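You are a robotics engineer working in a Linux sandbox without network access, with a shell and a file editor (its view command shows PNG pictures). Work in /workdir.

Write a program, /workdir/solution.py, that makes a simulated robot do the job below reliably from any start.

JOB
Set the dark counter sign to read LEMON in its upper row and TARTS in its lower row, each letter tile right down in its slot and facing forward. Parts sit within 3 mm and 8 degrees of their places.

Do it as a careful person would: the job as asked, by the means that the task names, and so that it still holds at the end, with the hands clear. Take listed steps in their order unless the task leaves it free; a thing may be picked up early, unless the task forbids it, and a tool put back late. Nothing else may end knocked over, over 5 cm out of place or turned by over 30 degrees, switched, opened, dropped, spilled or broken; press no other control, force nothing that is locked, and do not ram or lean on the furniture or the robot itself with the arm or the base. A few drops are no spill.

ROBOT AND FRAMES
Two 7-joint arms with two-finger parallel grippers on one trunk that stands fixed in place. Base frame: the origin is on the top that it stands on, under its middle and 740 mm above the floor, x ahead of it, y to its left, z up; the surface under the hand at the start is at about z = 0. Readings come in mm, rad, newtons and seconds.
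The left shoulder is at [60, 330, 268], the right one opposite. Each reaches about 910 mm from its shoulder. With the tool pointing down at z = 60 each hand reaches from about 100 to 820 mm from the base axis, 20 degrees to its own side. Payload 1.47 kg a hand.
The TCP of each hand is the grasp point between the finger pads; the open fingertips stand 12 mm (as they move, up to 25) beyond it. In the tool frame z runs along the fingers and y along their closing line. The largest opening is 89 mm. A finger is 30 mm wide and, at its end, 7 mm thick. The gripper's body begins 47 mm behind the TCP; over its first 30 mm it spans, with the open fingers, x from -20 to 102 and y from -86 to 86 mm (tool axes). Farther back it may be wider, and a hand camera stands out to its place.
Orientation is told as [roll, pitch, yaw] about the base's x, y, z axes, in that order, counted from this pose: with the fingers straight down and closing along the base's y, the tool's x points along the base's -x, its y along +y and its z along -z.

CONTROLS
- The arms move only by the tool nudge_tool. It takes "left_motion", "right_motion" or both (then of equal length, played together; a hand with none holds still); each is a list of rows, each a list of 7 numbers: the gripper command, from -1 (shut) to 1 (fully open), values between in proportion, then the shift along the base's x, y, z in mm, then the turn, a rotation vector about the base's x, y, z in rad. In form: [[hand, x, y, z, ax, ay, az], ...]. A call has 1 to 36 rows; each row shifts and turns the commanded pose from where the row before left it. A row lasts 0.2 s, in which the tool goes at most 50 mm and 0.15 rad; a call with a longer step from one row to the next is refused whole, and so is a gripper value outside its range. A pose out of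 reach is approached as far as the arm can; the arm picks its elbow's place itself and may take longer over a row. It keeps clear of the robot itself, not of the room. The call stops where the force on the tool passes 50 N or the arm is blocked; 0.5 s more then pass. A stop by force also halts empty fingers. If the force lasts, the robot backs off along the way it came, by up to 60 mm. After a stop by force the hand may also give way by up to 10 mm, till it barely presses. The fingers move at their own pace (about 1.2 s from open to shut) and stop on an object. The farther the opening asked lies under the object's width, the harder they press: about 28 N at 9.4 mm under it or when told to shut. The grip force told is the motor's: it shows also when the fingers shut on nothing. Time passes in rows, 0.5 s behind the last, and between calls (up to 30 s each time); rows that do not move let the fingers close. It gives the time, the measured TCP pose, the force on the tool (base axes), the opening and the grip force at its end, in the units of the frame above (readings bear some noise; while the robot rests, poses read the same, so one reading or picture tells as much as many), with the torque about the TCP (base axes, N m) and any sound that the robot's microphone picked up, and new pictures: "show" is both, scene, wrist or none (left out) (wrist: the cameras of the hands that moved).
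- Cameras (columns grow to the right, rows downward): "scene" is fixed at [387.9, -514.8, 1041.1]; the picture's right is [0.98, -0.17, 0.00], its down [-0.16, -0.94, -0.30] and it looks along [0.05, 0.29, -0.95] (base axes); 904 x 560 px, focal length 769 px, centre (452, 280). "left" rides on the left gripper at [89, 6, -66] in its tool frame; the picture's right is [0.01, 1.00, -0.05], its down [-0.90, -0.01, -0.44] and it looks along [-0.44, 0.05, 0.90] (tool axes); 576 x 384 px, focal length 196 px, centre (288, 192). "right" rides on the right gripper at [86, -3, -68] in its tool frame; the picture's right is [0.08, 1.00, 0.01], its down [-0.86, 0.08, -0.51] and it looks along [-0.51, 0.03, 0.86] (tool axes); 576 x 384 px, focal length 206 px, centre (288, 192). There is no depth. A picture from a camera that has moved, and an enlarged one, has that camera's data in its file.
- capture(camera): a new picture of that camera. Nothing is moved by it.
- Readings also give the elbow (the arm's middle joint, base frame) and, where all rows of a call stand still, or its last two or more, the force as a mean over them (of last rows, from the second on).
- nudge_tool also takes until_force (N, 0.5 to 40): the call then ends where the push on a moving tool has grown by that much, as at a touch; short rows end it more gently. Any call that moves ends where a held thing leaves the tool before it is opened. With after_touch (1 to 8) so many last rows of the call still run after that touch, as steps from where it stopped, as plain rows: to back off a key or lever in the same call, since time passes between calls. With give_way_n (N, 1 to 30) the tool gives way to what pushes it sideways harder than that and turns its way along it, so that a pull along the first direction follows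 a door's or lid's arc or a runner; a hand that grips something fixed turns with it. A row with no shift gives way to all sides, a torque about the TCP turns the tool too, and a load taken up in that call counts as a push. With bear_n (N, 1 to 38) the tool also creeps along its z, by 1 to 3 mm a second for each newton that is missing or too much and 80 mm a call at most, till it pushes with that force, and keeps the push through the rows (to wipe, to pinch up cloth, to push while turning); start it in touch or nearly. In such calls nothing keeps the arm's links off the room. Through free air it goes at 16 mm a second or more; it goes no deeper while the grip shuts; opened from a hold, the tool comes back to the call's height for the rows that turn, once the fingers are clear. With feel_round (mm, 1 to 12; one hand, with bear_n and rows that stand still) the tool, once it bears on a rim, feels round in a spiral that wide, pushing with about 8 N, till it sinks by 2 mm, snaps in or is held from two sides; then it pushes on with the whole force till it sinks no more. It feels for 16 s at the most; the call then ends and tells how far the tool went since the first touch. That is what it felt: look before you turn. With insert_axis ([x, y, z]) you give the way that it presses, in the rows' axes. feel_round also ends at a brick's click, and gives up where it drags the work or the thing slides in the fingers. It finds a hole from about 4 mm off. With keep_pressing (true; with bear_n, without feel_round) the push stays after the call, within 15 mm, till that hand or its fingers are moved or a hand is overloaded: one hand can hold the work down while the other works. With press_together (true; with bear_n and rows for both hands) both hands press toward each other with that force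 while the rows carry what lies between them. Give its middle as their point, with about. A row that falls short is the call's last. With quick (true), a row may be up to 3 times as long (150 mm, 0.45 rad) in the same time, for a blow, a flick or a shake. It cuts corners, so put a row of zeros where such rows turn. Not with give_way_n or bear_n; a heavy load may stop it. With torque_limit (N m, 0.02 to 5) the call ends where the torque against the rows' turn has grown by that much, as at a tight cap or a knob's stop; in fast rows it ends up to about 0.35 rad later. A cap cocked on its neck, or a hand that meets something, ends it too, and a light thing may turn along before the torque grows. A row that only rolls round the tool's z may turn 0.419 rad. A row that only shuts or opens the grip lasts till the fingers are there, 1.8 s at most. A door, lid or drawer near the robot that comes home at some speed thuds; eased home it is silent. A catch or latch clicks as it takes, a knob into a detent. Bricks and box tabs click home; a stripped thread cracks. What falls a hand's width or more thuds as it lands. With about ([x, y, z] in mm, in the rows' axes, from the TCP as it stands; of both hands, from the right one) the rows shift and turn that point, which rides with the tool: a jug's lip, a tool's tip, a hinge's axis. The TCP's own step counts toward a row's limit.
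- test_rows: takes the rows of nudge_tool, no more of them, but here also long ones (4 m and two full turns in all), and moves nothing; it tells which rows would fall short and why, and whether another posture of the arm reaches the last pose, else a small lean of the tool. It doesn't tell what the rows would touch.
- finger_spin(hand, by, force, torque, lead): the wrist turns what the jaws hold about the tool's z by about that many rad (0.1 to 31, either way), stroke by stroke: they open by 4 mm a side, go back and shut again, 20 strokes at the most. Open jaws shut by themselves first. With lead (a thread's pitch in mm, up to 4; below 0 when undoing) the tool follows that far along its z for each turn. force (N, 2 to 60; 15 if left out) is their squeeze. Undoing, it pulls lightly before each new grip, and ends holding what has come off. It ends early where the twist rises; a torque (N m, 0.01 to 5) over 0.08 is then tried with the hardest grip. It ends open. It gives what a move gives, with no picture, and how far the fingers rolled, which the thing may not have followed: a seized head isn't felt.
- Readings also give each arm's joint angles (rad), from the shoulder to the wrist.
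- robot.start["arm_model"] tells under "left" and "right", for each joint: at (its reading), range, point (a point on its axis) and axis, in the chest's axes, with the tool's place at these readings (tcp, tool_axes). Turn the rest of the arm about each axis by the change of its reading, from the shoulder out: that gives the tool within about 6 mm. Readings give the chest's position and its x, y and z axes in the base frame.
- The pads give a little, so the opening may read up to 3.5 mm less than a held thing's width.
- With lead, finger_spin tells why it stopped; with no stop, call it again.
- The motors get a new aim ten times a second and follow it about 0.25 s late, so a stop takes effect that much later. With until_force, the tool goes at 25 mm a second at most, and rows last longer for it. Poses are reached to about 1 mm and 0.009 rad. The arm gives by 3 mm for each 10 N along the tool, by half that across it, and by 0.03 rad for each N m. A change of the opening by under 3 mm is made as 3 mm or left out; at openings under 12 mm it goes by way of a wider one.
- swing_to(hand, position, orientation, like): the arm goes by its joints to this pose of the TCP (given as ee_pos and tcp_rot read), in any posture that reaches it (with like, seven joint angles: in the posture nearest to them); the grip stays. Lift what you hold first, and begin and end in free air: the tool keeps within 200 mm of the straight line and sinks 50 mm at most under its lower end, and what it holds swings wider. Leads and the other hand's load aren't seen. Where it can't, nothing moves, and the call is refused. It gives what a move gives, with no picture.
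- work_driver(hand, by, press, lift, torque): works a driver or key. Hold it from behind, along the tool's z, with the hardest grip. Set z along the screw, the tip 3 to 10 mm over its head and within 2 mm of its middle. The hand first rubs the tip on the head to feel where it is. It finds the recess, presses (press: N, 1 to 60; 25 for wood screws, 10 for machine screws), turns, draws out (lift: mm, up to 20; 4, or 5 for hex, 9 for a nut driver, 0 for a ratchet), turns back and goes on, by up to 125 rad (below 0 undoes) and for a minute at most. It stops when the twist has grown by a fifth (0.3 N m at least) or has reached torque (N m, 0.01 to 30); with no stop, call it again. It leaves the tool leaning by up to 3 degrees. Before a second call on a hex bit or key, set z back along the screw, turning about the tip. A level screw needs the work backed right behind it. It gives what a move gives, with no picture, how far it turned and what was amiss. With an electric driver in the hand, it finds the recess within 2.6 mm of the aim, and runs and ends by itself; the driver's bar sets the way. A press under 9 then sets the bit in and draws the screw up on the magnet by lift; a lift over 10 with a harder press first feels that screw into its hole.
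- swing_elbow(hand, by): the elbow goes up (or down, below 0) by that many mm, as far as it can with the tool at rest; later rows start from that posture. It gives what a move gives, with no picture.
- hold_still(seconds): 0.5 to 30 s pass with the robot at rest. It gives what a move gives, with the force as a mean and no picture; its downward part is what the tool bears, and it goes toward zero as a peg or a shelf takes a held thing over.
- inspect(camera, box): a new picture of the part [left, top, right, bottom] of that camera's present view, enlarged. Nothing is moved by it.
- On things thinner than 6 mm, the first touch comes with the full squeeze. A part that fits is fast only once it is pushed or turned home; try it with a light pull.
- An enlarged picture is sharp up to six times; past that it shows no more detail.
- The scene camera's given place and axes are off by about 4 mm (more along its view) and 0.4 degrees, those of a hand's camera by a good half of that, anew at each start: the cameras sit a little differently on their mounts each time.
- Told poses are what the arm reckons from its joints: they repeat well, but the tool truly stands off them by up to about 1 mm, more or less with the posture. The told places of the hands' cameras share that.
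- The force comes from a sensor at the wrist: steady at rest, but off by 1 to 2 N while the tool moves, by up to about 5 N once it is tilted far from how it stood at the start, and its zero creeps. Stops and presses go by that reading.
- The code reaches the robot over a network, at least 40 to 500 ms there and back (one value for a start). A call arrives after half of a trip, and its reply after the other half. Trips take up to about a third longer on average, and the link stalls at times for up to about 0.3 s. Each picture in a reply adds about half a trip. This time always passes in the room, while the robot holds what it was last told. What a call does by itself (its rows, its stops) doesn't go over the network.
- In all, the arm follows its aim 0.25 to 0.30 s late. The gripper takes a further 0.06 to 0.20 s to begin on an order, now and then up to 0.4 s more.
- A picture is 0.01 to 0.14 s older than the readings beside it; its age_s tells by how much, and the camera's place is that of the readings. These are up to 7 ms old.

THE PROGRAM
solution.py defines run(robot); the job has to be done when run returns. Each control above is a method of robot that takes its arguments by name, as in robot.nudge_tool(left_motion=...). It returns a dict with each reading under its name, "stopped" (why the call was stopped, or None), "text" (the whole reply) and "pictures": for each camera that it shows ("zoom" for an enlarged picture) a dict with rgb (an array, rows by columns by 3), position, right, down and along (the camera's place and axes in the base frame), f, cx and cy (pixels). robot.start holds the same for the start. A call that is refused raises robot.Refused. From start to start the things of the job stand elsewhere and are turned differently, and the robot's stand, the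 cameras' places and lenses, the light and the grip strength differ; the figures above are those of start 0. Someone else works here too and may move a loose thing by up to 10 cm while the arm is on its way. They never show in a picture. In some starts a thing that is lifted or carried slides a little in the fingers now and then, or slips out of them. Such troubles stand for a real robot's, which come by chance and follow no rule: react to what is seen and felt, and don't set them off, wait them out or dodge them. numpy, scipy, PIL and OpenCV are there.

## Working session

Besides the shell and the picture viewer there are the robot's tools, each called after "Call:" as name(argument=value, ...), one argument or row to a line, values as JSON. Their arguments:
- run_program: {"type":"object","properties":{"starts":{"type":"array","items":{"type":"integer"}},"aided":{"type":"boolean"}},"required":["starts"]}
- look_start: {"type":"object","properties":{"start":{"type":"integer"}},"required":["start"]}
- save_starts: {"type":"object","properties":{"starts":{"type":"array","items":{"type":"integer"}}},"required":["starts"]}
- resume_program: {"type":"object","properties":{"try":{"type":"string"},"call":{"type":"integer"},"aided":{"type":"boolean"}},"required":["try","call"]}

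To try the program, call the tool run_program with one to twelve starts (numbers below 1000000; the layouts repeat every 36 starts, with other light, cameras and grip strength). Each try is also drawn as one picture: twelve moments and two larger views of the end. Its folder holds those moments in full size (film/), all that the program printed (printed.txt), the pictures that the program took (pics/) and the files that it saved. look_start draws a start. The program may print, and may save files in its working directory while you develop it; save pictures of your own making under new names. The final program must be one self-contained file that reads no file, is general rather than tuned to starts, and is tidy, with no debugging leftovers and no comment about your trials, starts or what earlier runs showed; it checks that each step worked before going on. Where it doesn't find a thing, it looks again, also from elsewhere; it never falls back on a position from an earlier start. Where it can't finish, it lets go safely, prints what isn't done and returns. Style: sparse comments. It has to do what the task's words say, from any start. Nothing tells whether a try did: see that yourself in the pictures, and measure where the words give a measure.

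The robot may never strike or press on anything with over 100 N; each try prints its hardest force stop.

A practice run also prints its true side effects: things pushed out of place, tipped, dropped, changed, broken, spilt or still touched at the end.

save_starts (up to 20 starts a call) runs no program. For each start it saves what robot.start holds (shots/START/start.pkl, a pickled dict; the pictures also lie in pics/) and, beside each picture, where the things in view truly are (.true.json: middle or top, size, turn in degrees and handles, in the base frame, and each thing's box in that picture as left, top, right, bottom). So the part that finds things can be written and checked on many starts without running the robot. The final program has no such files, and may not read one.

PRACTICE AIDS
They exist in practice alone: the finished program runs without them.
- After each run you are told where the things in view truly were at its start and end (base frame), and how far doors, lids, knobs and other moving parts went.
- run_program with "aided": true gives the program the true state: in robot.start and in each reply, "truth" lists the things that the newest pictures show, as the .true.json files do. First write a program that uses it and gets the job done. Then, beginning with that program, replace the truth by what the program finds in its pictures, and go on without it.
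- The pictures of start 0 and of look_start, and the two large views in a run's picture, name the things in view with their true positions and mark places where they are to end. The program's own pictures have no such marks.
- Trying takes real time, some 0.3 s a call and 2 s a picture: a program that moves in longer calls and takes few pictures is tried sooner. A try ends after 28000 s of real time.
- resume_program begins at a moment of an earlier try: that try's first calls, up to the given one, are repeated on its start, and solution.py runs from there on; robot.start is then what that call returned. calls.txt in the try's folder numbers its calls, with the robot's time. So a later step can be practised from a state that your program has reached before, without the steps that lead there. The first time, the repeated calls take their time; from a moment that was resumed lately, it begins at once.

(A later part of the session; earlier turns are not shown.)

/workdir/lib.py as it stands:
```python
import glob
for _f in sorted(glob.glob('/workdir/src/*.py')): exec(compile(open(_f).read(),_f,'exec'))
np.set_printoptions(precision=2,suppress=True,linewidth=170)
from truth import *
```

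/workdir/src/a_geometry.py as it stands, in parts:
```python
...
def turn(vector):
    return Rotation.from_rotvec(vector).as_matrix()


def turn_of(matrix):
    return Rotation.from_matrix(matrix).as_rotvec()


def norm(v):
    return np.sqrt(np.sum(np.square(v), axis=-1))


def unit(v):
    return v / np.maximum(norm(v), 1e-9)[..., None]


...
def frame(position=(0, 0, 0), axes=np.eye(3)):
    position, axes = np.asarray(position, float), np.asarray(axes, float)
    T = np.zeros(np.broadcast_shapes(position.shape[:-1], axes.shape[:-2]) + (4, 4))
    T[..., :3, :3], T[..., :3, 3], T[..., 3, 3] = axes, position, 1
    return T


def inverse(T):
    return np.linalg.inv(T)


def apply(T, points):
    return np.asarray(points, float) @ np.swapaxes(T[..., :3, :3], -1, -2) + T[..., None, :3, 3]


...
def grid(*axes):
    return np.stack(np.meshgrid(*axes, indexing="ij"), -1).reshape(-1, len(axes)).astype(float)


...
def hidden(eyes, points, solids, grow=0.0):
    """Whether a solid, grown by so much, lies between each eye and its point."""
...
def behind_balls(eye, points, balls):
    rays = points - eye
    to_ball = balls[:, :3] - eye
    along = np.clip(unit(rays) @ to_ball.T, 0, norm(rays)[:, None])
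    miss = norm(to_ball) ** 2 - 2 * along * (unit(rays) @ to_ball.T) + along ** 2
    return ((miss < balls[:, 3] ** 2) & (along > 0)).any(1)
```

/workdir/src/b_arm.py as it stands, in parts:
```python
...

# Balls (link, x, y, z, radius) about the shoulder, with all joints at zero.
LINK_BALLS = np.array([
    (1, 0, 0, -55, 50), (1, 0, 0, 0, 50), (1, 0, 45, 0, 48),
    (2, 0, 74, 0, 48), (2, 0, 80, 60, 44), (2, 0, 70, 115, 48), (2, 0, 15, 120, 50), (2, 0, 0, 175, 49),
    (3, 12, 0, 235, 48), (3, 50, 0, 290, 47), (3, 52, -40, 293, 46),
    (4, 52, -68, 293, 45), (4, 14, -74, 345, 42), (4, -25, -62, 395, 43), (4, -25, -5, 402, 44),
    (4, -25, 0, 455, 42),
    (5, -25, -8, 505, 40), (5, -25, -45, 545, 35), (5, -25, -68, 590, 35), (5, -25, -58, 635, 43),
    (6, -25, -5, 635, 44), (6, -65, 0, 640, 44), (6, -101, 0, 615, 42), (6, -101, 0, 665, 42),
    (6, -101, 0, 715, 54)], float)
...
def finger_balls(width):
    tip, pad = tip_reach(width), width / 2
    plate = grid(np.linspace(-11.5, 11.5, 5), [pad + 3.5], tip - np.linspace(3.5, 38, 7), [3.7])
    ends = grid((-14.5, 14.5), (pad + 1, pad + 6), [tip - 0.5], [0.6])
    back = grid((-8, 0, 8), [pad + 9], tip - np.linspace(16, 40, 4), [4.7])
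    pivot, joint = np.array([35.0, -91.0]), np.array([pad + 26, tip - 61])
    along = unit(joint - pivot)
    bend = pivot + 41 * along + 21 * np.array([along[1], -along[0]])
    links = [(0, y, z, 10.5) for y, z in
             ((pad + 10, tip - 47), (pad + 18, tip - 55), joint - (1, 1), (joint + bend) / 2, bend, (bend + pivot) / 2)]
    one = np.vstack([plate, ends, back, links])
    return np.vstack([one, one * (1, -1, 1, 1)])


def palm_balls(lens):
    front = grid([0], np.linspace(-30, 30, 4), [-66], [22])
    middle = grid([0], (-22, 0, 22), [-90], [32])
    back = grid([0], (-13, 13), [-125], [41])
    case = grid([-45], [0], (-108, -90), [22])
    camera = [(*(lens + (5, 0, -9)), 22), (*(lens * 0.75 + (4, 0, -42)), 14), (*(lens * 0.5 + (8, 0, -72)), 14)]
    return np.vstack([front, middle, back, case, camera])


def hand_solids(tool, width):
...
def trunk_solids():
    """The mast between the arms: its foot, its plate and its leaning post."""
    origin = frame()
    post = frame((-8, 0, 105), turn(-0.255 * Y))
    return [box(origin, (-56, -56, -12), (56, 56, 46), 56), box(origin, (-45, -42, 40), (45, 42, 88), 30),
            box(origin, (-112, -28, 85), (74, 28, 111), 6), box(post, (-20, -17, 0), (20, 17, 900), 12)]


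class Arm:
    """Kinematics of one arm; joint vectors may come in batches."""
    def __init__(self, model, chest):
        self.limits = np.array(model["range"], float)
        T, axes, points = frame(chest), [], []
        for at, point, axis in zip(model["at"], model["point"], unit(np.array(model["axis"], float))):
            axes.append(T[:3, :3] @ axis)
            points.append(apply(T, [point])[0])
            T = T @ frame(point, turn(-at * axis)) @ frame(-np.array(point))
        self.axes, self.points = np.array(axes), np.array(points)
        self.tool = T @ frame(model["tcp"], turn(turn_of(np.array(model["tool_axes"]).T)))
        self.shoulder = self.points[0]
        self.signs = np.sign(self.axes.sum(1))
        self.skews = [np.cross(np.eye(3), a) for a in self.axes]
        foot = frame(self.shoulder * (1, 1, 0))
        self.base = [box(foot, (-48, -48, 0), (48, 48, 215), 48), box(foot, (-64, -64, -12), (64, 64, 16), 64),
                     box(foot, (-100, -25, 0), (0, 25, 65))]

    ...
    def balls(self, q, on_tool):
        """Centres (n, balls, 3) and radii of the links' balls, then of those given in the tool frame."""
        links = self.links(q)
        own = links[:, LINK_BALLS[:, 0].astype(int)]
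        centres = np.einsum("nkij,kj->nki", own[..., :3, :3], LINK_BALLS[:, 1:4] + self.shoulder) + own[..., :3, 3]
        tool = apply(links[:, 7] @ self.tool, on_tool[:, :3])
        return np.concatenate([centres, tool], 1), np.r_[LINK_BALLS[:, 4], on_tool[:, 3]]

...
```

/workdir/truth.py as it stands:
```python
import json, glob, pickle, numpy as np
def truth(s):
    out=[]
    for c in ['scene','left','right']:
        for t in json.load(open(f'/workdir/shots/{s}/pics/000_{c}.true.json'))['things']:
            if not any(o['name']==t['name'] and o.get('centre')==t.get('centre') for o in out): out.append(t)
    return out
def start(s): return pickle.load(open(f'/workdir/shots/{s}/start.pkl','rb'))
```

View /workdir/view/a.png

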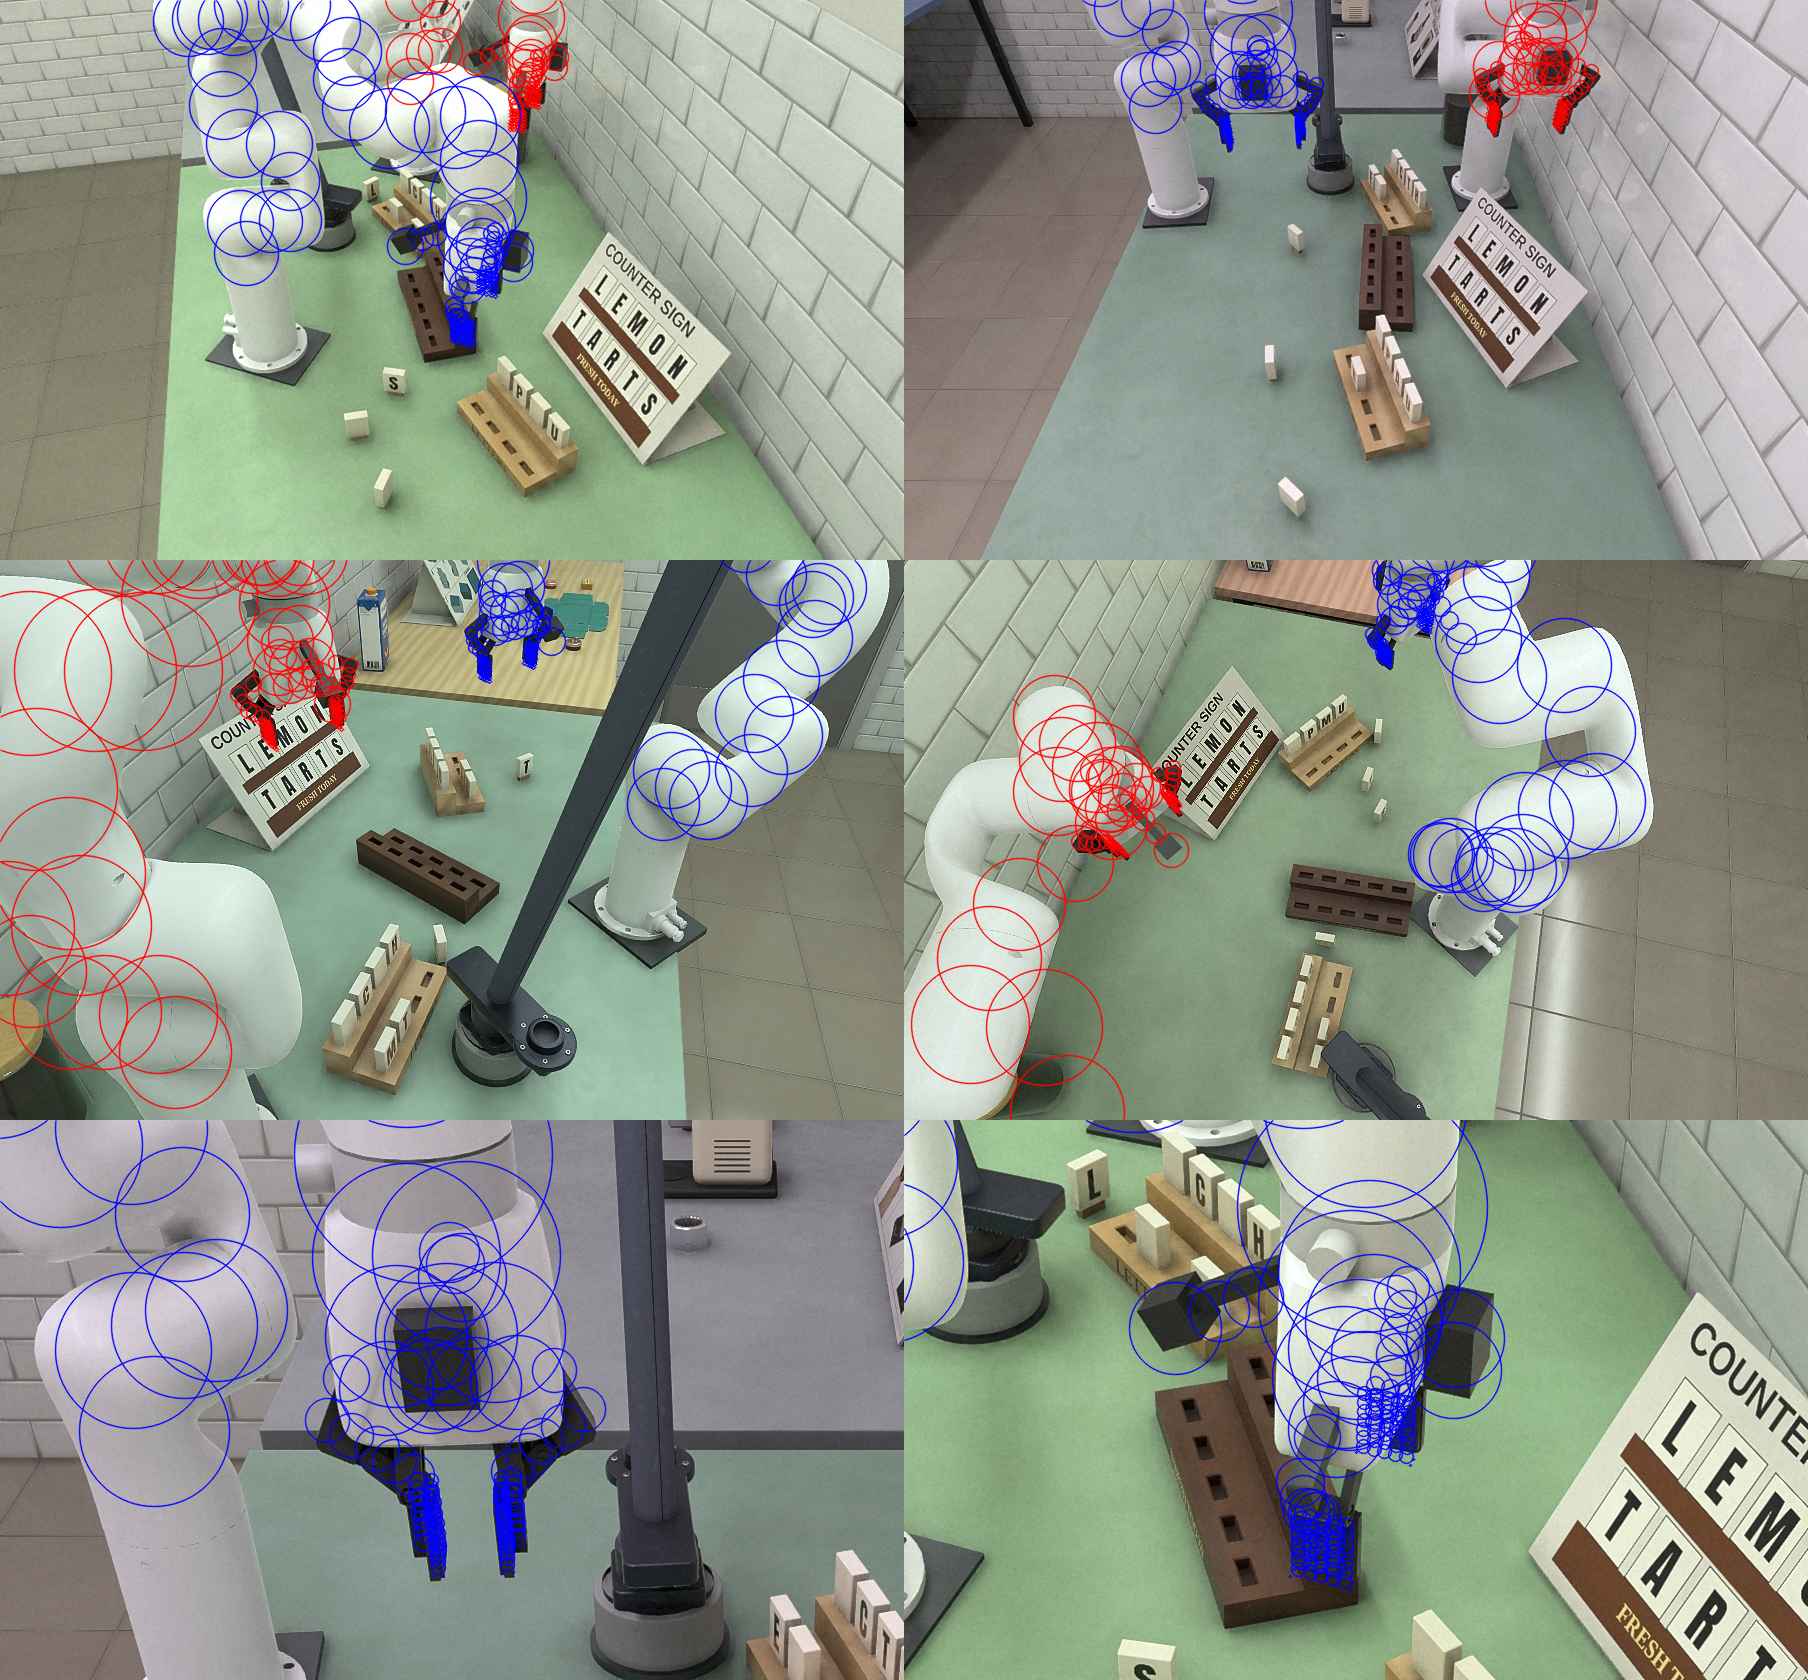

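```bash
cd /workdir && python3 - <<'E'
s=open('src/b_arm.py').read()
s=s.replace("# Balls (link, x, y, z, radius) about the shoulder, with all joints at zero.","# Balls (link, x, y, z, radius) about the right shoulder, with all joints at zero; the left arm mirrors them.")
s=s.replace("(2, 0, 74, 0, 48), (2, 0, 80, 60, 44), (2, 0, 70, 115, 48)","(2, 0, 78, 0, 51), (2, 0, 84, 60, 46), (2, 0, 78, 120, 51)")
s=s.replace("(4, 52, -68, 293, 45), (4, 14, -74, 345, 42), (4, -25, -62, 395, 43)","(4, 52, -70, 293, 48), (4, 14, -76, 345, 43), (4, -25, -68, 398, 46)")
s=s.replace("LINK_BALLS[:, 1:4] + self.shoulder) +","self.bulk) +")
s=s.replace("        self.skews =","        self.bulk = LINK_BALLS[:, 1:4] * (1, -np.sign(self.shoulder[1]), 1) + self.shoulder\n        self.skews =")
s=s.replace("front = grid([0], np.linspace(-30, 30, 4), [-66], [22])","front = grid([0], np.linspace(-32, 32, 4), [-64], [23])")
s=s.replace("41 * along + 21 *","42 * along + 18 *")
open('src/b_arm.py','w').write(s)
E
cat > src/c_view.py <<'E'


# ---------------------------------------------------------------- cameras and colours

def log_colours(rgb, blur):
    """Per pixel: green against red, green against blue, and brightness."""
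    L = np.log(cv2.GaussianBlur(rgb.astype(np.float32), (0, 0), blur) + 8)
    return np.stack([L[..., 1] - L[..., 0], L[..., 1] - L[..., 2], L[..., 1]], -1)


def ramp(value, zero, one):
    return np.clip((value - zero) / (one - zero), 0, 1)


def camera_frame(picture):
    axes = np.array([picture["right"], picture["down"], picture["along"]], float).T
    return frame(picture["position"], turn(turn_of(axes)))


class Camera:
    def __init__(self, name, picture, tool=None):
        self.name = name
        self.f = float(picture["f"])
        self.centre = np.array([picture["cx"], picture["cy"]], float)
        self.size = np.array(picture["rgb"].shape[1::-1])
        self.mount = None if tool is None else inverse(tool) @ camera_frame(picture)
        self.error = np.zeros(6)
        self.green = self.grey = None

    def correction(self):
        return frame(self.error[:3], turn(self.error[3:]))

    def learn_colours(self, views):
        """Takes the green counter and the grey wall as this camera's colour references."""
        pixels = np.vstack([v.colours[::2, ::2][v.clear[::2, ::2]] for v in views])
        pixels = pixels[pixels[:, 2] > np.median(pixels[:, 2]) - 0.5]
        edges = np.arange(-0.4, 0.6, 0.005)
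        density = ndimage.gaussian_filter(np.histogram2d(pixels[:, 0], pixels[:, 1], (edges, edges))[0], 2.0)
        peaks = np.argwhere((density == ndimage.maximum_filter(density, 9)) & (density > 0.04 * density.max()))
        weight, peaks = density[tuple(peaks.T)], edges[peaks] + 0.0025
        green = peaks[np.argmax(weight * (peaks[:, 0] > peaks[:, 0].max() - 0.04))]
        self.green = np.median(pixels[norm(pixels[:, :2] - green) < 0.035], axis=0)
        away = self.green[:2] - peaks
        greyish = (away[:, 0] > 0.06) & (away[:, 1] > 0.6 * away[:, 0]) & (away[:, 1] < 1.5 * away[:, 0])
        self.grey = peaks[np.argmax(weight * greyish)] if greyish.any() else self.green[:2] - 0.14

    def tones(self, colours):
        """Redness (counter 0, grey 1), yellowness (grey 0) and brightness (counter 0)."""
        span = self.green[0] - self.grey[0]
        return ((self.green[0] - colours[..., 0]) / span, (colours[..., 1] - self.grey[1]) / span,
                colours[..., 2] - self.green[2])


class View:
    """One picture, with what of the robot stood in it."""

    def __init__(self, camera, picture, solids, balls):
        self.camera, self.solids, self.balls = camera, solids, balls
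        self.rgb = np.asarray(picture["rgb"])
        self.told = camera_frame(picture)
        self.f = float(picture["f"])
        self.centre = np.array([picture["cx"], picture["cy"]], float) - 0.5
        self.colours = log_colours(self.rgb, 0.8)
        width, height = camera.size
        rays = self.rays(grid(np.arange(1.5, height, 4), np.arange(1.5, width, 4))[:, ::-1])
        ends = self.eye + rays * np.minimum(self.eye[2] / np.maximum(-rays[:, 2:], 1e-3), 3000)
        robot = hidden(self.eye, ends, solids, 2) | behind_balls(self.eye, ends, balls + (0, 0, 0, 9))
        robot = ndimage.binary_dilation(robot.reshape(height // 4, -1))
        self.clear = ~np.kron(robot, np.ones((4, 4), bool))

    @property
    def pose(self):
        return self.told @ self.camera.correction()

    @property
    def eye(self):
        return self.pose[:3, 3]

    @property
    def tool(self):
        return self.told @ inverse(self.camera.mount)

    def project(self, points):
        pose = self.pose
        local = (points - pose[:3, 3]) @ pose[:3, :3]
        return self.centre + self.f * local[..., :2] / np.maximum(local[..., 2:], 1e-3)

    def rays(self, pixels):
        return unit(np.c_[(pixels - self.centre) / self.f, np.ones(len(pixels))]) @ self.pose[:3, :3].T

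    def within(self, pixels, border=0):
        return np.all((pixels >= border) & (pixels <= self.camera.size - 1 - border), -1)

    def materials(self):
        """Per pixel, how much it looks like counter, tile, wood, dark wood and grey; last, whether it counts."""
        red, yellow, light = self.camera.tones(self.colours)
        counter = ramp(red, 0.7, 0.45) * ramp(light, -1.3, -1.0)
        warm = ramp(red + 0.4 * yellow, 1.95, 2.35)
        dark = warm * ramp(light + 0.25 * yellow, -0.05, -0.35)
        pale = (1 - counter) * (1 - warm) * ramp(light, -0.75, -0.45)
        grey = pale * ramp(yellow + 0.5 * red, 0.95, 0.7)
        layers = [counter, pale, warm - dark, dark, grey, np.ones_like(red)]
        return (np.stack(layers, -1) * self.clear[..., None]).astype(np.float32)


COUNTER, PALE, WOOD, DARK, GREY, SEEN = range(6)


def sample(image, pixels):
    """Bilinear samples of an image, zero outside it."""
    flat = np.clip(pixels.reshape(-1, 2), -9, 5000).astype(np.float32)
    rows = np.vstack([flat, np.zeros((1024 - len(flat) % 1024, 2), np.float32)]).reshape(-1, 1024, 2)
    layers = image.reshape(image.shape[:2] + (-1,))
    parts = [cv2.remap(np.ascontiguousarray(layers[..., i:i + 4]), rows, None, cv2.INTER_LINEAR)
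             for i in range(0, layers.shape[2], 4)]
    values = np.hstack([p.reshape(rows.shape[0] * 1024, -1) for p in parts])[:len(flat)]
    return values.reshape(pixels.shape[:-1] + image.shape[2:])


class Counter:
    """The green top: a frame whose x points at the wall, and the top's extent in it."""

    def __init__(self, views):
        step = 6.0
        xs, ys = np.arange(-700, 1400, step), np.arange(-1300, 1300, step)
        cells = grid(xs, ys, [-4]).reshape(len(xs), len(ys), 3)
        green, foot = np.zeros((2, len(xs), len(ys)), bool)
        for view in views:
            seen = sample(view.materials(), view.project(cells))
            steep = (view.eye[2] > 0.3 * norm(cells - view.eye))
            here = ndimage.binary_opening((seen[..., COUNTER] > 0.5) & steep, iterations=2)
            grey = ndimage.binary_opening(ndimage.uniform_filter(seen[..., GREY], 3) > 0.4, iterations=3)
            green |= here
            foot |= here & ~ndimage.binary_erosion(here) & ndimage.binary_dilation(grey, iterations=4)
        labels, _ = ndimage.label(ndimage.binary_dilation(green, iterations=5))
        green &= labels == np.argmax(np.bincount(labels[green]))
        rim = cells[green & ~ndimage.binary_erosion(green)]
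        foot = cells[foot & green]
        angles = np.radians(np.arange(-180, 180, 0.25))
        normals = np.c_[np.cos(angles), np.sin(angles), 0 * angles]
        outermost = np.sort(rim @ normals.T, axis=0)[-12]
        self.support = np.exp(-np.square((foot @ normals.T - outermost + 4) / 10)).sum(0)
        self.pose = frame(axes=turn(angles[np.argmax(self.support)] * Z))
        local = np.sort(rim @ self.pose[:3, :2], axis=0)
        self.low, self.high = local[12], local[-12]
        depth = foot @ self.pose[:3, 0]
        self.high[0] = np.median(np.r_[depth[depth > self.high[0] - 20], self.high[0]])

    def inset(self, points):
        """How far the points lie inside the top's rim."""
        local = points @ self.pose[:3, :2]
        return np.minimum(local - self.low, self.high - local).min(-1)

    def from_wall(self, points):
        return self.high[0] - points @ self.pose[:3, 0]

    def neighbours(self):
        """Room kept for the counters to both sides and for what stands on them."""
        return [box(self.pose, (self.low[0], edge + side * gap, -50), (self.high[0], edge + side * 900, top))
                for edge, side in ((self.low[1], -1), (self.high[1], 1)) for gap, top in ((0, 40), (130, 260))]
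E
cat > t_wall.py <<'E'
from lib import *
import sys,time
ims=[]
for s in list(range(36))+[36,40,45,57,72,81]:
    d=start(s); t0=time.time()
    arms={h:Arm(d['arm_model'][h],d['chest position']) for h in HANDS}
    tools={h:arms[h].pose(np.array(d[h+'_joint angles'])) for h in HANDS}
    solids=trunk_solids()+sum([arms[h].base+hand_solids(tools[h],89) for h in HANDS],[])
    balls=np.vstack([np.c_[c[0],r] for c,r in [arms[h].balls(d[h+'_joint angles'],np.zeros((0,4))) for h in HANDS]])
    views=[]
    for n,p in d['pictures'].items():
        c=Camera(n,p,tools.get(n)); v=View(c,p,solids,balls); c.learn_colours([v]); views.append(v)
    C=Counter(views)
    k=np.argmax(C.support); o=np.roll(C.support,-k)[160:-160].max()
    print(s,'wall %.1f'%np.degrees(np.arctan2(C.pose[1,0],C.pose[0,0])),C.high[0].round(),(C.high-C.low).round(),int(C.support.max()),int(o),*[(v.camera.green[:2]-v.camera.grey) for v in views])
    if s in(0,15,19,20,29,34):
        row=[]
        for v in views[1:2]+views[:1]:
            m=v.materials(); col=np.array([[0,150,0],[255,255,100],[255,140,0],[150,0,0],[-100,-100,100],[0,0,0]],'f4')
            row+=[cv2.resize(x,(450,280)) for x in (v.rgb,np.clip(m@col,0,255).astype('u1'))]
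        ims.append(np.hstack(row))
cv2.imwrite('view/a.png',np.vstack(ims)[...,::-1])
E
time python3 t_wall.py
```

```text
0 wall 45.8 610.0 [ 866. 1354.] 123 6 [0.13 0.11] [0.14 0.14] [0.12 0.1 ]
1 wall 5.8 806.0 [ 859. 1346.] 110 8 [0.09 0.09] [0.09 0.09] [0.08 0.09]
2 wall 33.5 561.0 [ 860. 1326.] 171 6 [0.16 0.2 ] [0.19 0.17] [0.16 0.19]
3 wall 9.0 761.0 [ 822. 1344.] 137 32 [0.14 0.12] [0.14 0.12] [0.14 0.11]
4 wall 170.5 335.0 [1361.  894.] 7 0 [0.14 0.14] [0.14 0.14] [0.14 0.14]
5 wall 32.2 577.0 [ 855. 1331.] 114 5 [0.15 0.14] [0.18 0.11] [0.15 0.11]
6 wall 30.2 632.0 [ 857. 1197.] 184 38 [0.09 0.1 ] [0.08 0.08] [0.09 0.1 ]
7 wall -180.0 -170.0 [ 876. 1320.] 0 0 [0.14 0.14] [0.14 0.14] [0.14 0.14]
8 wall 41.5 619.0 [ 852. 1302.] 125 5 [0.09 0.1 ] [0.13 0.1 ] [0.08 0.09]
9 wall -180.0 400.0 [1476. 1356.] 0 0 [0.14 0.14] [0.14 0.14] [0.14 0.14]
10 wall 39.2 615.0 [ 861. 1339.] 98 5 [0.12 0.14] [0.14 0.12] [0.11 0.12]
11 wall 54.8 539.0 [ 859. 1199.] 192 3 [0.16 0.17] [0.18 0.18] [0.16 0.15]
12 wall 48.2 604.0 [ 862. 1356.] 139 3 [0.11 0.09] [0.1 0.1] [0.11 0.08]
13 wall -14.0 774.0 [ 855. 1236.] 165 48 [0.17 0.12] [0.16 0.12] [0.17 0.13]
14 wall -14.0 766.0 [ 823. 1335.] 149 45 [0.16 0.14] [0.19 0.15] [0.16 0.12]
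15 wall 87.2 470.0 [ 869. 1340.] 93 4 [0.12 0.14] [0.14 0.11] [0.11 0.09]
16 wall -180.0 10.0 [1032. 1476.] 0 0 [0.14 0.14] [0.14 0.14] [0.14 0.14]
17 wall -9.2 671.0 [ 866. 1336.] 68 0 [0.17 0.11] [0.14 0.14] [0.14 0.14]
18 wall 10.0 727.0 [ 846. 1348.] 152 10 [0.1  0.11] [0.11 0.12] [0.1  0.12]
19 wall 41.2 1103.0 [1206.  853.] 54 37 [0.14 0.1 ] [0.14 0.14] [0.12 0.08]
20 wall 10.2 586.0 [ 858. 1271.] 123 4 [0.16 0.12] [0.14 0.14] [0.15 0.1 ]
21 wall -58.0 555.0 [ 858. 1327.] 148 75 [0.11 0.09] [0.1  0.08] [0.1  0.09]
22 wall 6.2 726.0 [ 867. 1351.] 23 9 [0.14 0.09] [0.12 0.07] [0.14 0.14]
23 wall 30.5 678.0 [ 855. 1330.] 125 4 [0.09 0.09] [0.1  0.09] [0.09 0.09]
24 wall 47.2 593.0 [ 852. 1328.] 146 7 [0.12 0.11] [0.14 0.09] [0.12 0.1 ]
25 wall 87.2 473.0 [ 868. 1354.] 128 9 [0.1  0.09] [0.14 0.14] [0.09 0.07]
26 wall -9.0 643.0 [ 744. 1311.] 145 29 [0.1  0.08] [0.1  0.07] [0.11 0.11]
27 wall 34.2 590.0 [ 796. 1129.] 175 6 [0.09 0.09] [0.12 0.08] [0.09 0.09]
28 wall -180.0 214.0 [1014. 1350.] 0 0 [0.14 0.14] [0.14 0.14] [0.14 0.14]
29 wall -77.0 461.0 [ 854. 1344.] 116 80 [0.11 0.13] [0.11 0.1 ] [0.11 0.1 ]
30 wall 44.2 613.0 [ 851. 1333.] 136 8 [0.15 0.18] [0.16 0.18] [0.14 0.18]
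31 wall 37.0 565.0 [ 840. 1201.] 108 6 [0.09 0.06] [0.14 0.14] [0.08 0.05]
32 wall -180.0 220.0 [1200. 1398.] 0 0 [0.14 0.09] [0.14 0.14] [0.14 0.14]
33 wall -180.0 274.0 [1056. 1422.] 0 0 [0.14 0.14] [0.14 0.14] [0.14 0.14]
34 wall 88.2 402.0 [1482.  882.] 26 9 [0.14 0.14] [0.14 0.14] [0.14 0.14]
35 wall -180.0 388.0 [1446. 1398.] 0 0 [0.14 0.14] [0.14 0.14] [0.14 0.14]
36 wall 45.5 608.0 [ 865. 1268.] 72 3 [0.19 0.12] [0.14 0.14] [0.14 0.14]
40 wall 84.8 454.0 [ 842. 1304.] 214 21 [0.15 0.11] [0.16 0.11] [0.17 0.11]
45 wall 47.2 598.0 [ 853. 1319.] 148 23 [0.17 0.11] [0.14 0.14] [0.16 0.1 ]
57 wall 32.7 1049.0 [1305.  861.] 50 38 [0.14 0.14] [0.14 0.14] [0.14 0.09]
72 wall 45.2 613.0 [ 874. 1342.] 126 108 [0.17 0.13] [0.15 0.12] [0.17 0.14]
81 wall 47.0 593.0 [ 845. 1303.] 198 22 [0.15 0.13] [0.14 0.12] [0.13 0.1 ]
real	0m25.989s
user	0m41.785s
sys	0m1.022s
```

View /workdir/view/a.png

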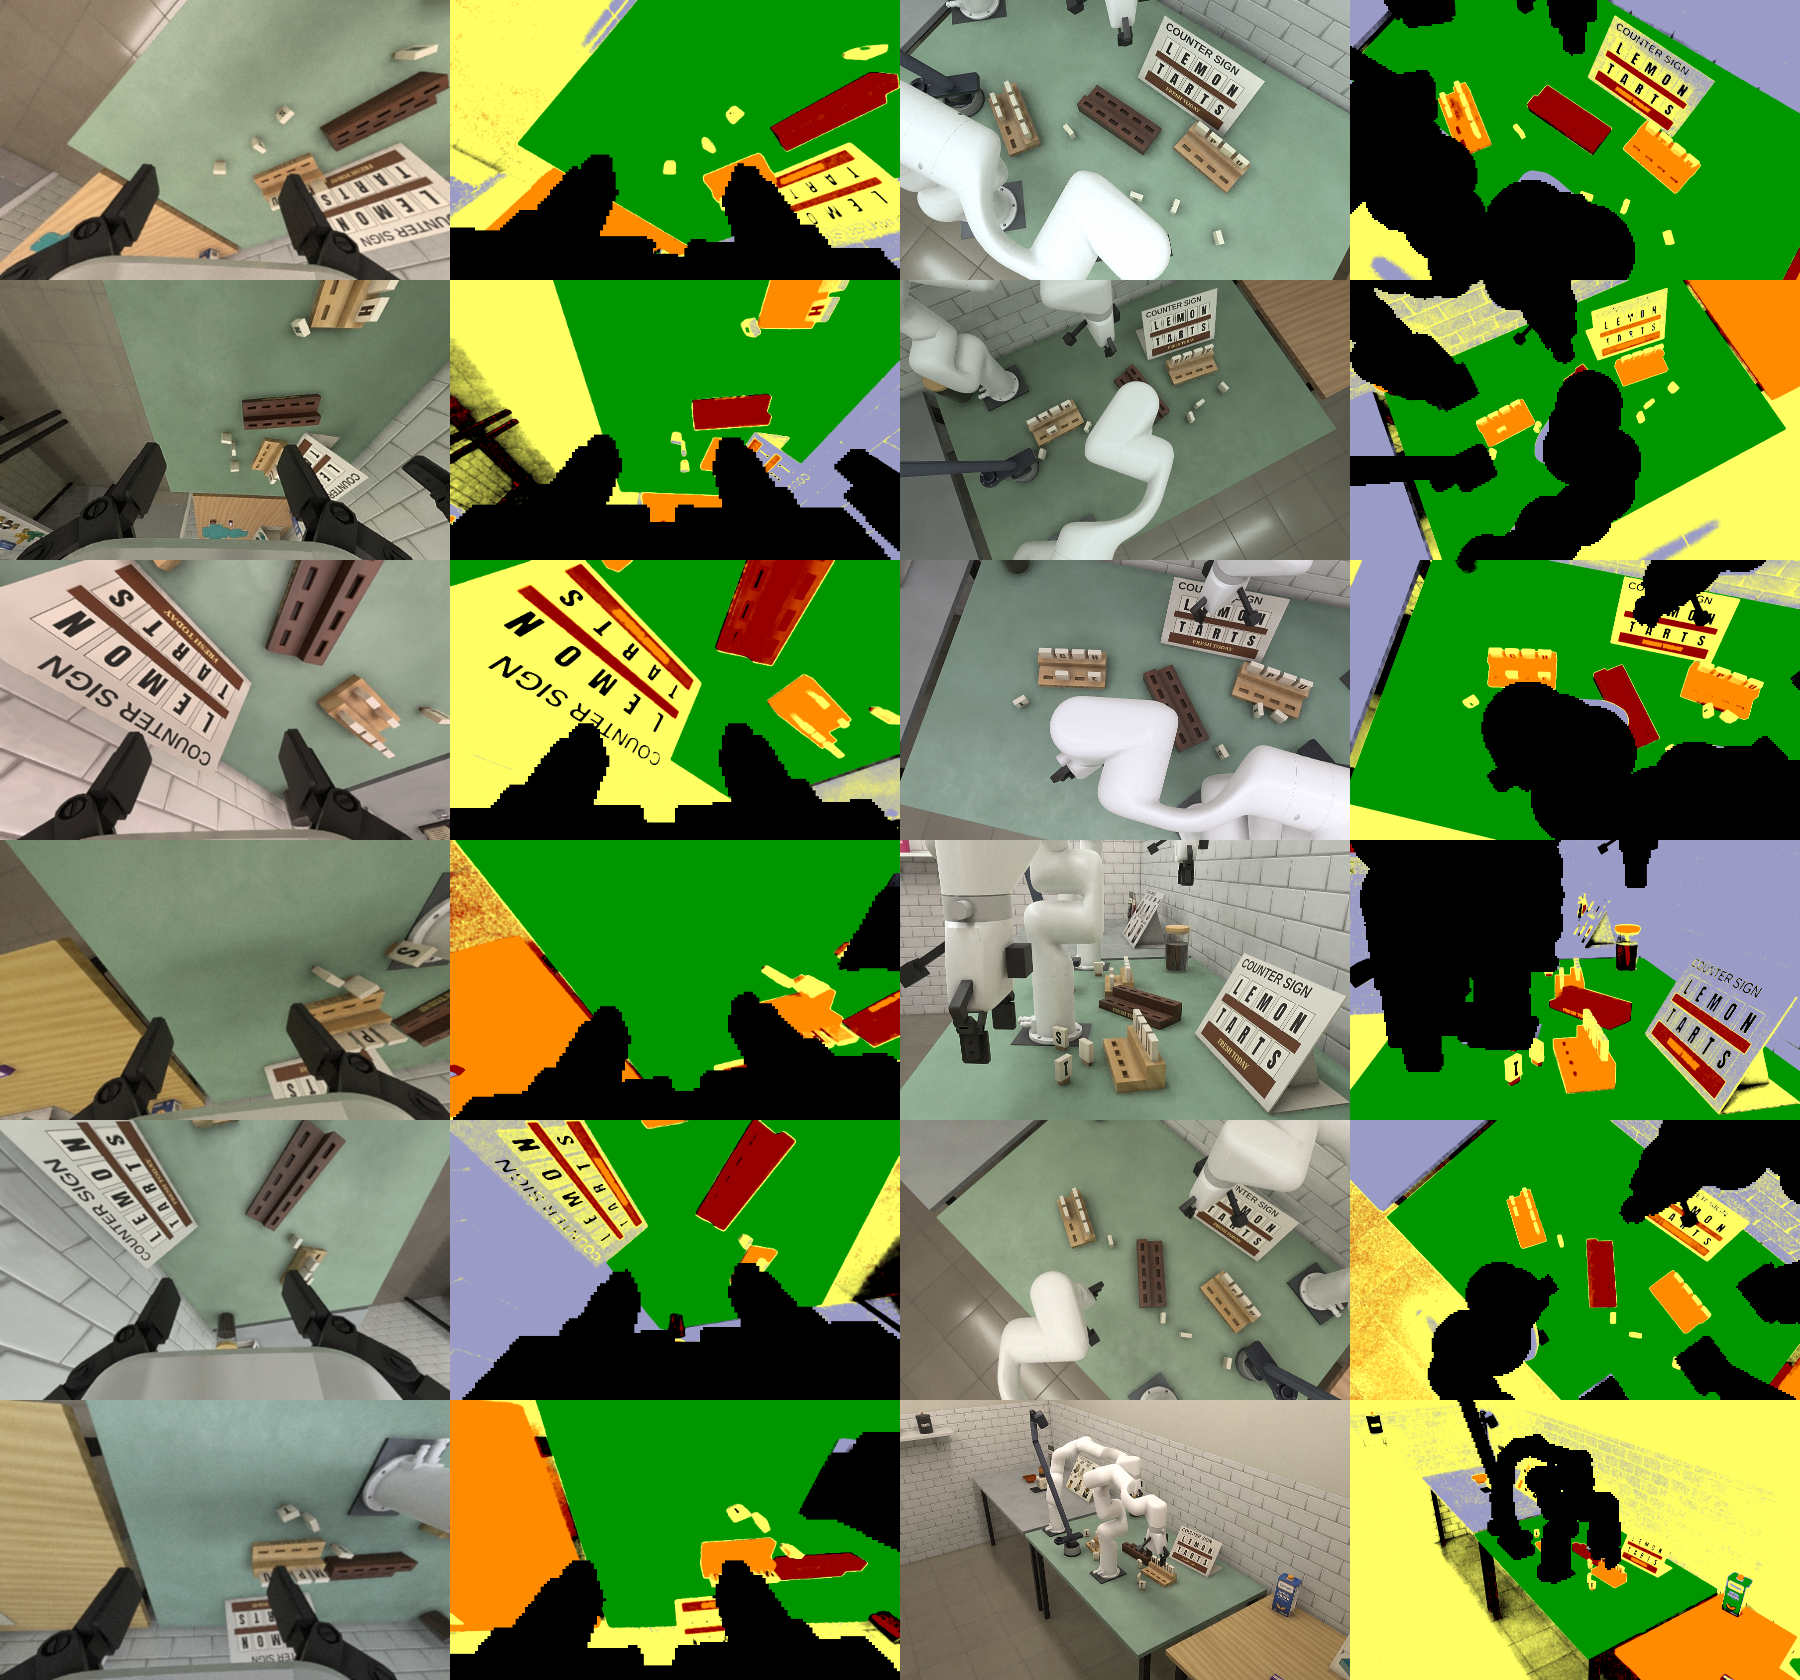

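```bash
cd /workdir && python3 - <<'E'
s=open('src/c_view.py').read()
a=s.index('    def learn_colours'); b=s.index('    def tones')
s=s[:a]+'''    def learn_colours(self, views, counter=None):
        """Takes the green counter and, once it is known, the grey wall as this camera's colour references."""
        pixels = np.vstack([v.colours[::2, ::2][v.clear[::2, ::2]] for v in views])
        pixels = pixels[pixels[:, 2] > np.median(pixels[:, 2]) - 0.6]
        edges = np.arange(-0.4, 0.6, 0.005)
        density = ndimage.gaussian_filter(np.histogram2d(pixels[:, 0], pixels[:, 1], (edges, edges))[0], 2.0)
        peaks = np.argwhere((density == ndimage.maximum_filter(density, 9)) & (density > 0.04 * density.max()))
        weight, peaks = density[tuple(peaks.T)], edges[peaks] + 0.0025
        green = peaks[np.argmax(weight * (peaks[:, 0] > peaks[:, 0].max() - 0.04))]
        self.green = np.median(pixels[norm(pixels[:, :2] - green) < 0.035], axis=0)
        self.grey = self.green[:2] - 0.1
        if counter is None:
            return
        across = np.arange(counter.low[1], counter.high[1], 10)
        wall = apply(counter.pose, grid([counter.high[0]], across, np.arange(20, 300, 10)))
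        pixels = np.vstack([v.colours_at(wall) for v in views])
        pixels = pixels[pixels[:, 0] < self.green[0] - 0.05]
        if len(pixels) > 100:
            self.grey = np.median(pixels[:, :2], axis=0)

'''+s[b:]
s=s.replace('''    def materials(self):
        """Per pixel, how much it looks like counter, tile, wood, dark wood and grey; last, whether it counts."""''','''    def colours_at(self, points):
        pixels = self.project(points)
        column, row = np.rint(pixels[self.within(pixels)]).astype(int).T
        return self.colours[row, column][self.clear[row, column]]

    def materials(self):
        """Per pixel, how much it looks like counter, tile, wood and dark wood; last, whether it counts."""''')
s=s.replace('''        grey = pale * ramp(yellow + 0.5 * red, 0.95, 0.7)
        layers = [counter, pale, warm - dark, dark, grey, np.ones_like(red)]''','''        layers = [counter, pale, warm - dark, dark, np.ones_like(red)]''').replace("COUNTER, PALE, WOOD, DARK, GREY, SEEN = range(6)","COUNTER, PALE, WOOD, DARK, SEEN = range(5)")
a=s.index('        green, foot = np.zeros'); b=s.index('    def inset')
s=s[:a]+'''        green, border = np.zeros((2, len(xs), len(ys)), bool)
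        for view in views:
            seen = sample(view.materials(), view.project(cells)) * (view.eye[2] > 0.3 * norm(cells - view.eye))[..., None]
            here = ndimage.binary_opening(seen[..., COUNTER] > 0.5, iterations=2)
            other = ndimage.binary_opening(seen[..., SEEN] - seen[..., COUNTER] > 0.5, iterations=2)
            green |= here
            border |= here & ndimage.binary_dilation(other)
        labels, _ = ndimage.label(ndimage.binary_dilation(green, iterations=5))
        green &= labels == np.argmax(np.bincount(labels[green]))
        rim, border = cells[green & ~ndimage.binary_erosion(green)], cells[border & green]
        angles = np.radians(np.arange(0, 360, 0.25))
        normals = np.c_[np.cos(angles), np.sin(angles), 0 * angles]
        outermost = np.sort(rim @ normals.T, axis=0)[-12]
        support = np.exp(-np.square((border @ normals.T - outermost + 4) / 10)).sum(0)
        sides = np.argmax(support.reshape(4, -1).sum(0)) + 360 * np.arange(4)
        long_sides = min((sides[::2], sides[1::2]), key=lambda pair: outermost[pair].sum())
        wall = max(long_sides, key=lambda k: self._wall_likeness(views, rim, normals[k]))
        self.pose = frame(axes=turn(angles[wall] * Z))
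        local = np.sort(rim @ self.pose[:3, :2], axis=0)
        self.low, self.high = local[12], local[-12]
        depth = border @ self.pose[:3, 0]
        self.high[0] = np.median(np.r_[depth[depth > self.high[0] - 25], self.high[0]])

    @staticmethod
    def _wall_likeness(views, rim, normal):
        """The tiled wall is lighter and less red than the floor beyond the opposite rim."""
        along = np.cross(Z, normal)
        strip = grid(np.max(rim @ normal) + np.arange(20, 200, 10), np.linspace(min(rim @ along), max(rim @ along), 99))
        tones = np.vstack([v.colours_at(strip @ [normal, along]) - v.camera.green for v in views])
        red, yellow, light = np.median(tones, axis=0) if len(tones) > 30 else (-0.17, -0.05, -0.2)
        return light + 3 * (red - yellow)

'''+s[b:]
open('src/c_view.py','w').write(s)
s=open('src/b_arm.py').read()
s=s.replace("(6, -101, 0, 615, 42)","(6, -101, 0, 600, 45)")
open('src/b_arm.py','w').write(s)
s=open('t_wall.py').read()
a=s.index("    k=np.argmax")
s=s[:a]+'''    for v in views: v.camera.learn_colours([v],C)
    print(s,'%.1f'%np.degrees(np.arctan2(C.pose[1,0],C.pose[0,0])),int(C.high[0]),(C.high-C.low).astype(int),np.array(sorted(LL[-2:])),end=' | ')
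'''
s=s.replace("ims=[]","LL=[];_f=Counter._wall_likeness\ndef g(*a): LL.append(_f(*a)); return LL[-1]\nCounter._wall_likeness=staticmethod(g)")
open('t_wall.py','w').write(s)
E
export OMP_NUM_THREADS=1; time python3 t_wall.py
```

```text
0 45.8 607 [ 863 1352] [-0.88 -0.1 ] | 1 6.0 806 [ 859 1344] [-0.28  0.04] | 2 33.5 555 [ 852 1325] [-0.68  0.02] | 3 9.2 758 [ 818 1343] [-0.38  0.15] | 4 84.8 457 [ 847 1322] [-0.89  0.02] | 5 32.2 575 [ 851 1330] [-0.2  -0.01] | 6 30.5 630 [ 856 1197] [-0.06  0.04] | 7 42.3 611 [ 858 1147] [-0.87 -0.31] | 8 41.5 618 [ 850 1303] [-0.51  0.14] | 9 46.8 600 [ 850 1322] [-0.69 -0.27] | 10 39.5 606 [ 852 1335] [-0.35  0.2 ] | 11 54.8 537 [ 855 1193] [-0.73  0.13] | 12 48.2 603 [ 861 1355] [-0.8  -0.02] | 13 -14.0 772 [ 851 1228] [-0.56 -0.05] | 14 -14.0 763 [ 820 1330] [-0.54 -0.07] | 15 87.0 466 [ 861 1339] [-0.52  0.05] | 16 33.0 630 [ 850 1316] [-0.64  0.06] | 17 -9.2 668 [ 861 1335] [-1.31 -0.44] | 18 10.0 727 [ 846 1347] [-0.45  0.06] | 19 -48.5 527 [ 846 1207] [-0.77 -0.19] | 20 10.2 584 [ 855 1270] [-0.64 -0.02] | 21 -57.5 558 [ 855 1324] [-0.5  -0.01] | 22 8.0 707 [ 855 1336] [-0.84 -0.19] | 23 30.5 678 [ 855 1330] [-0.5 -0.1] | 24 47.2 591 [ 850 1327] [-0.44  0.04] | 25 87.5 469 [ 865 1352] [-0.93 -0.06] | 26 -9.0 643 [ 743 1310] [-0.56  0.18] | 27 34.2 590 [ 795 1127] [-0.56  0.26] | 28 14.5 590 [ 844 1329] [-0.27 -0.01] | 29 -77.2 457 [ 853 1341] [-0.78 -0.04] | 30 44.0 611 [ 845 1329] [-0.63  0.17] | 31 36.0 568 [ 837 1205] [-0.31 -0.2 ] | 32 42.3 525 [ 854 1343] [-0.74 -0.21] | 33 11.7 611 [ 857 1336] [-0.95 -0.54] | 34 -1.2 693 [ 854 1475] [-1.18 -0.14] | 35 41.5 585 [ 854 1320] [-0.56 -0.26] | 36 45.2 609 [ 860 1264] [-1.01 -0.21] | 40 84.8 452 [ 839 1302] [-0.81 -0.03] | 45 47.0 596 [ 848 1310] [-0.82 -0.27] | 57 -57.3 560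 [ 854 1304] [-0.93 -0.32] | 72 45.2 607 [ 867 1337] [-0.45 -0.14] | 81 47.0 590 [ 842 1296] [-0.62 -0.01] | 
real	0m22.664s
user	0m21.923s
sys	0m1.154s
```

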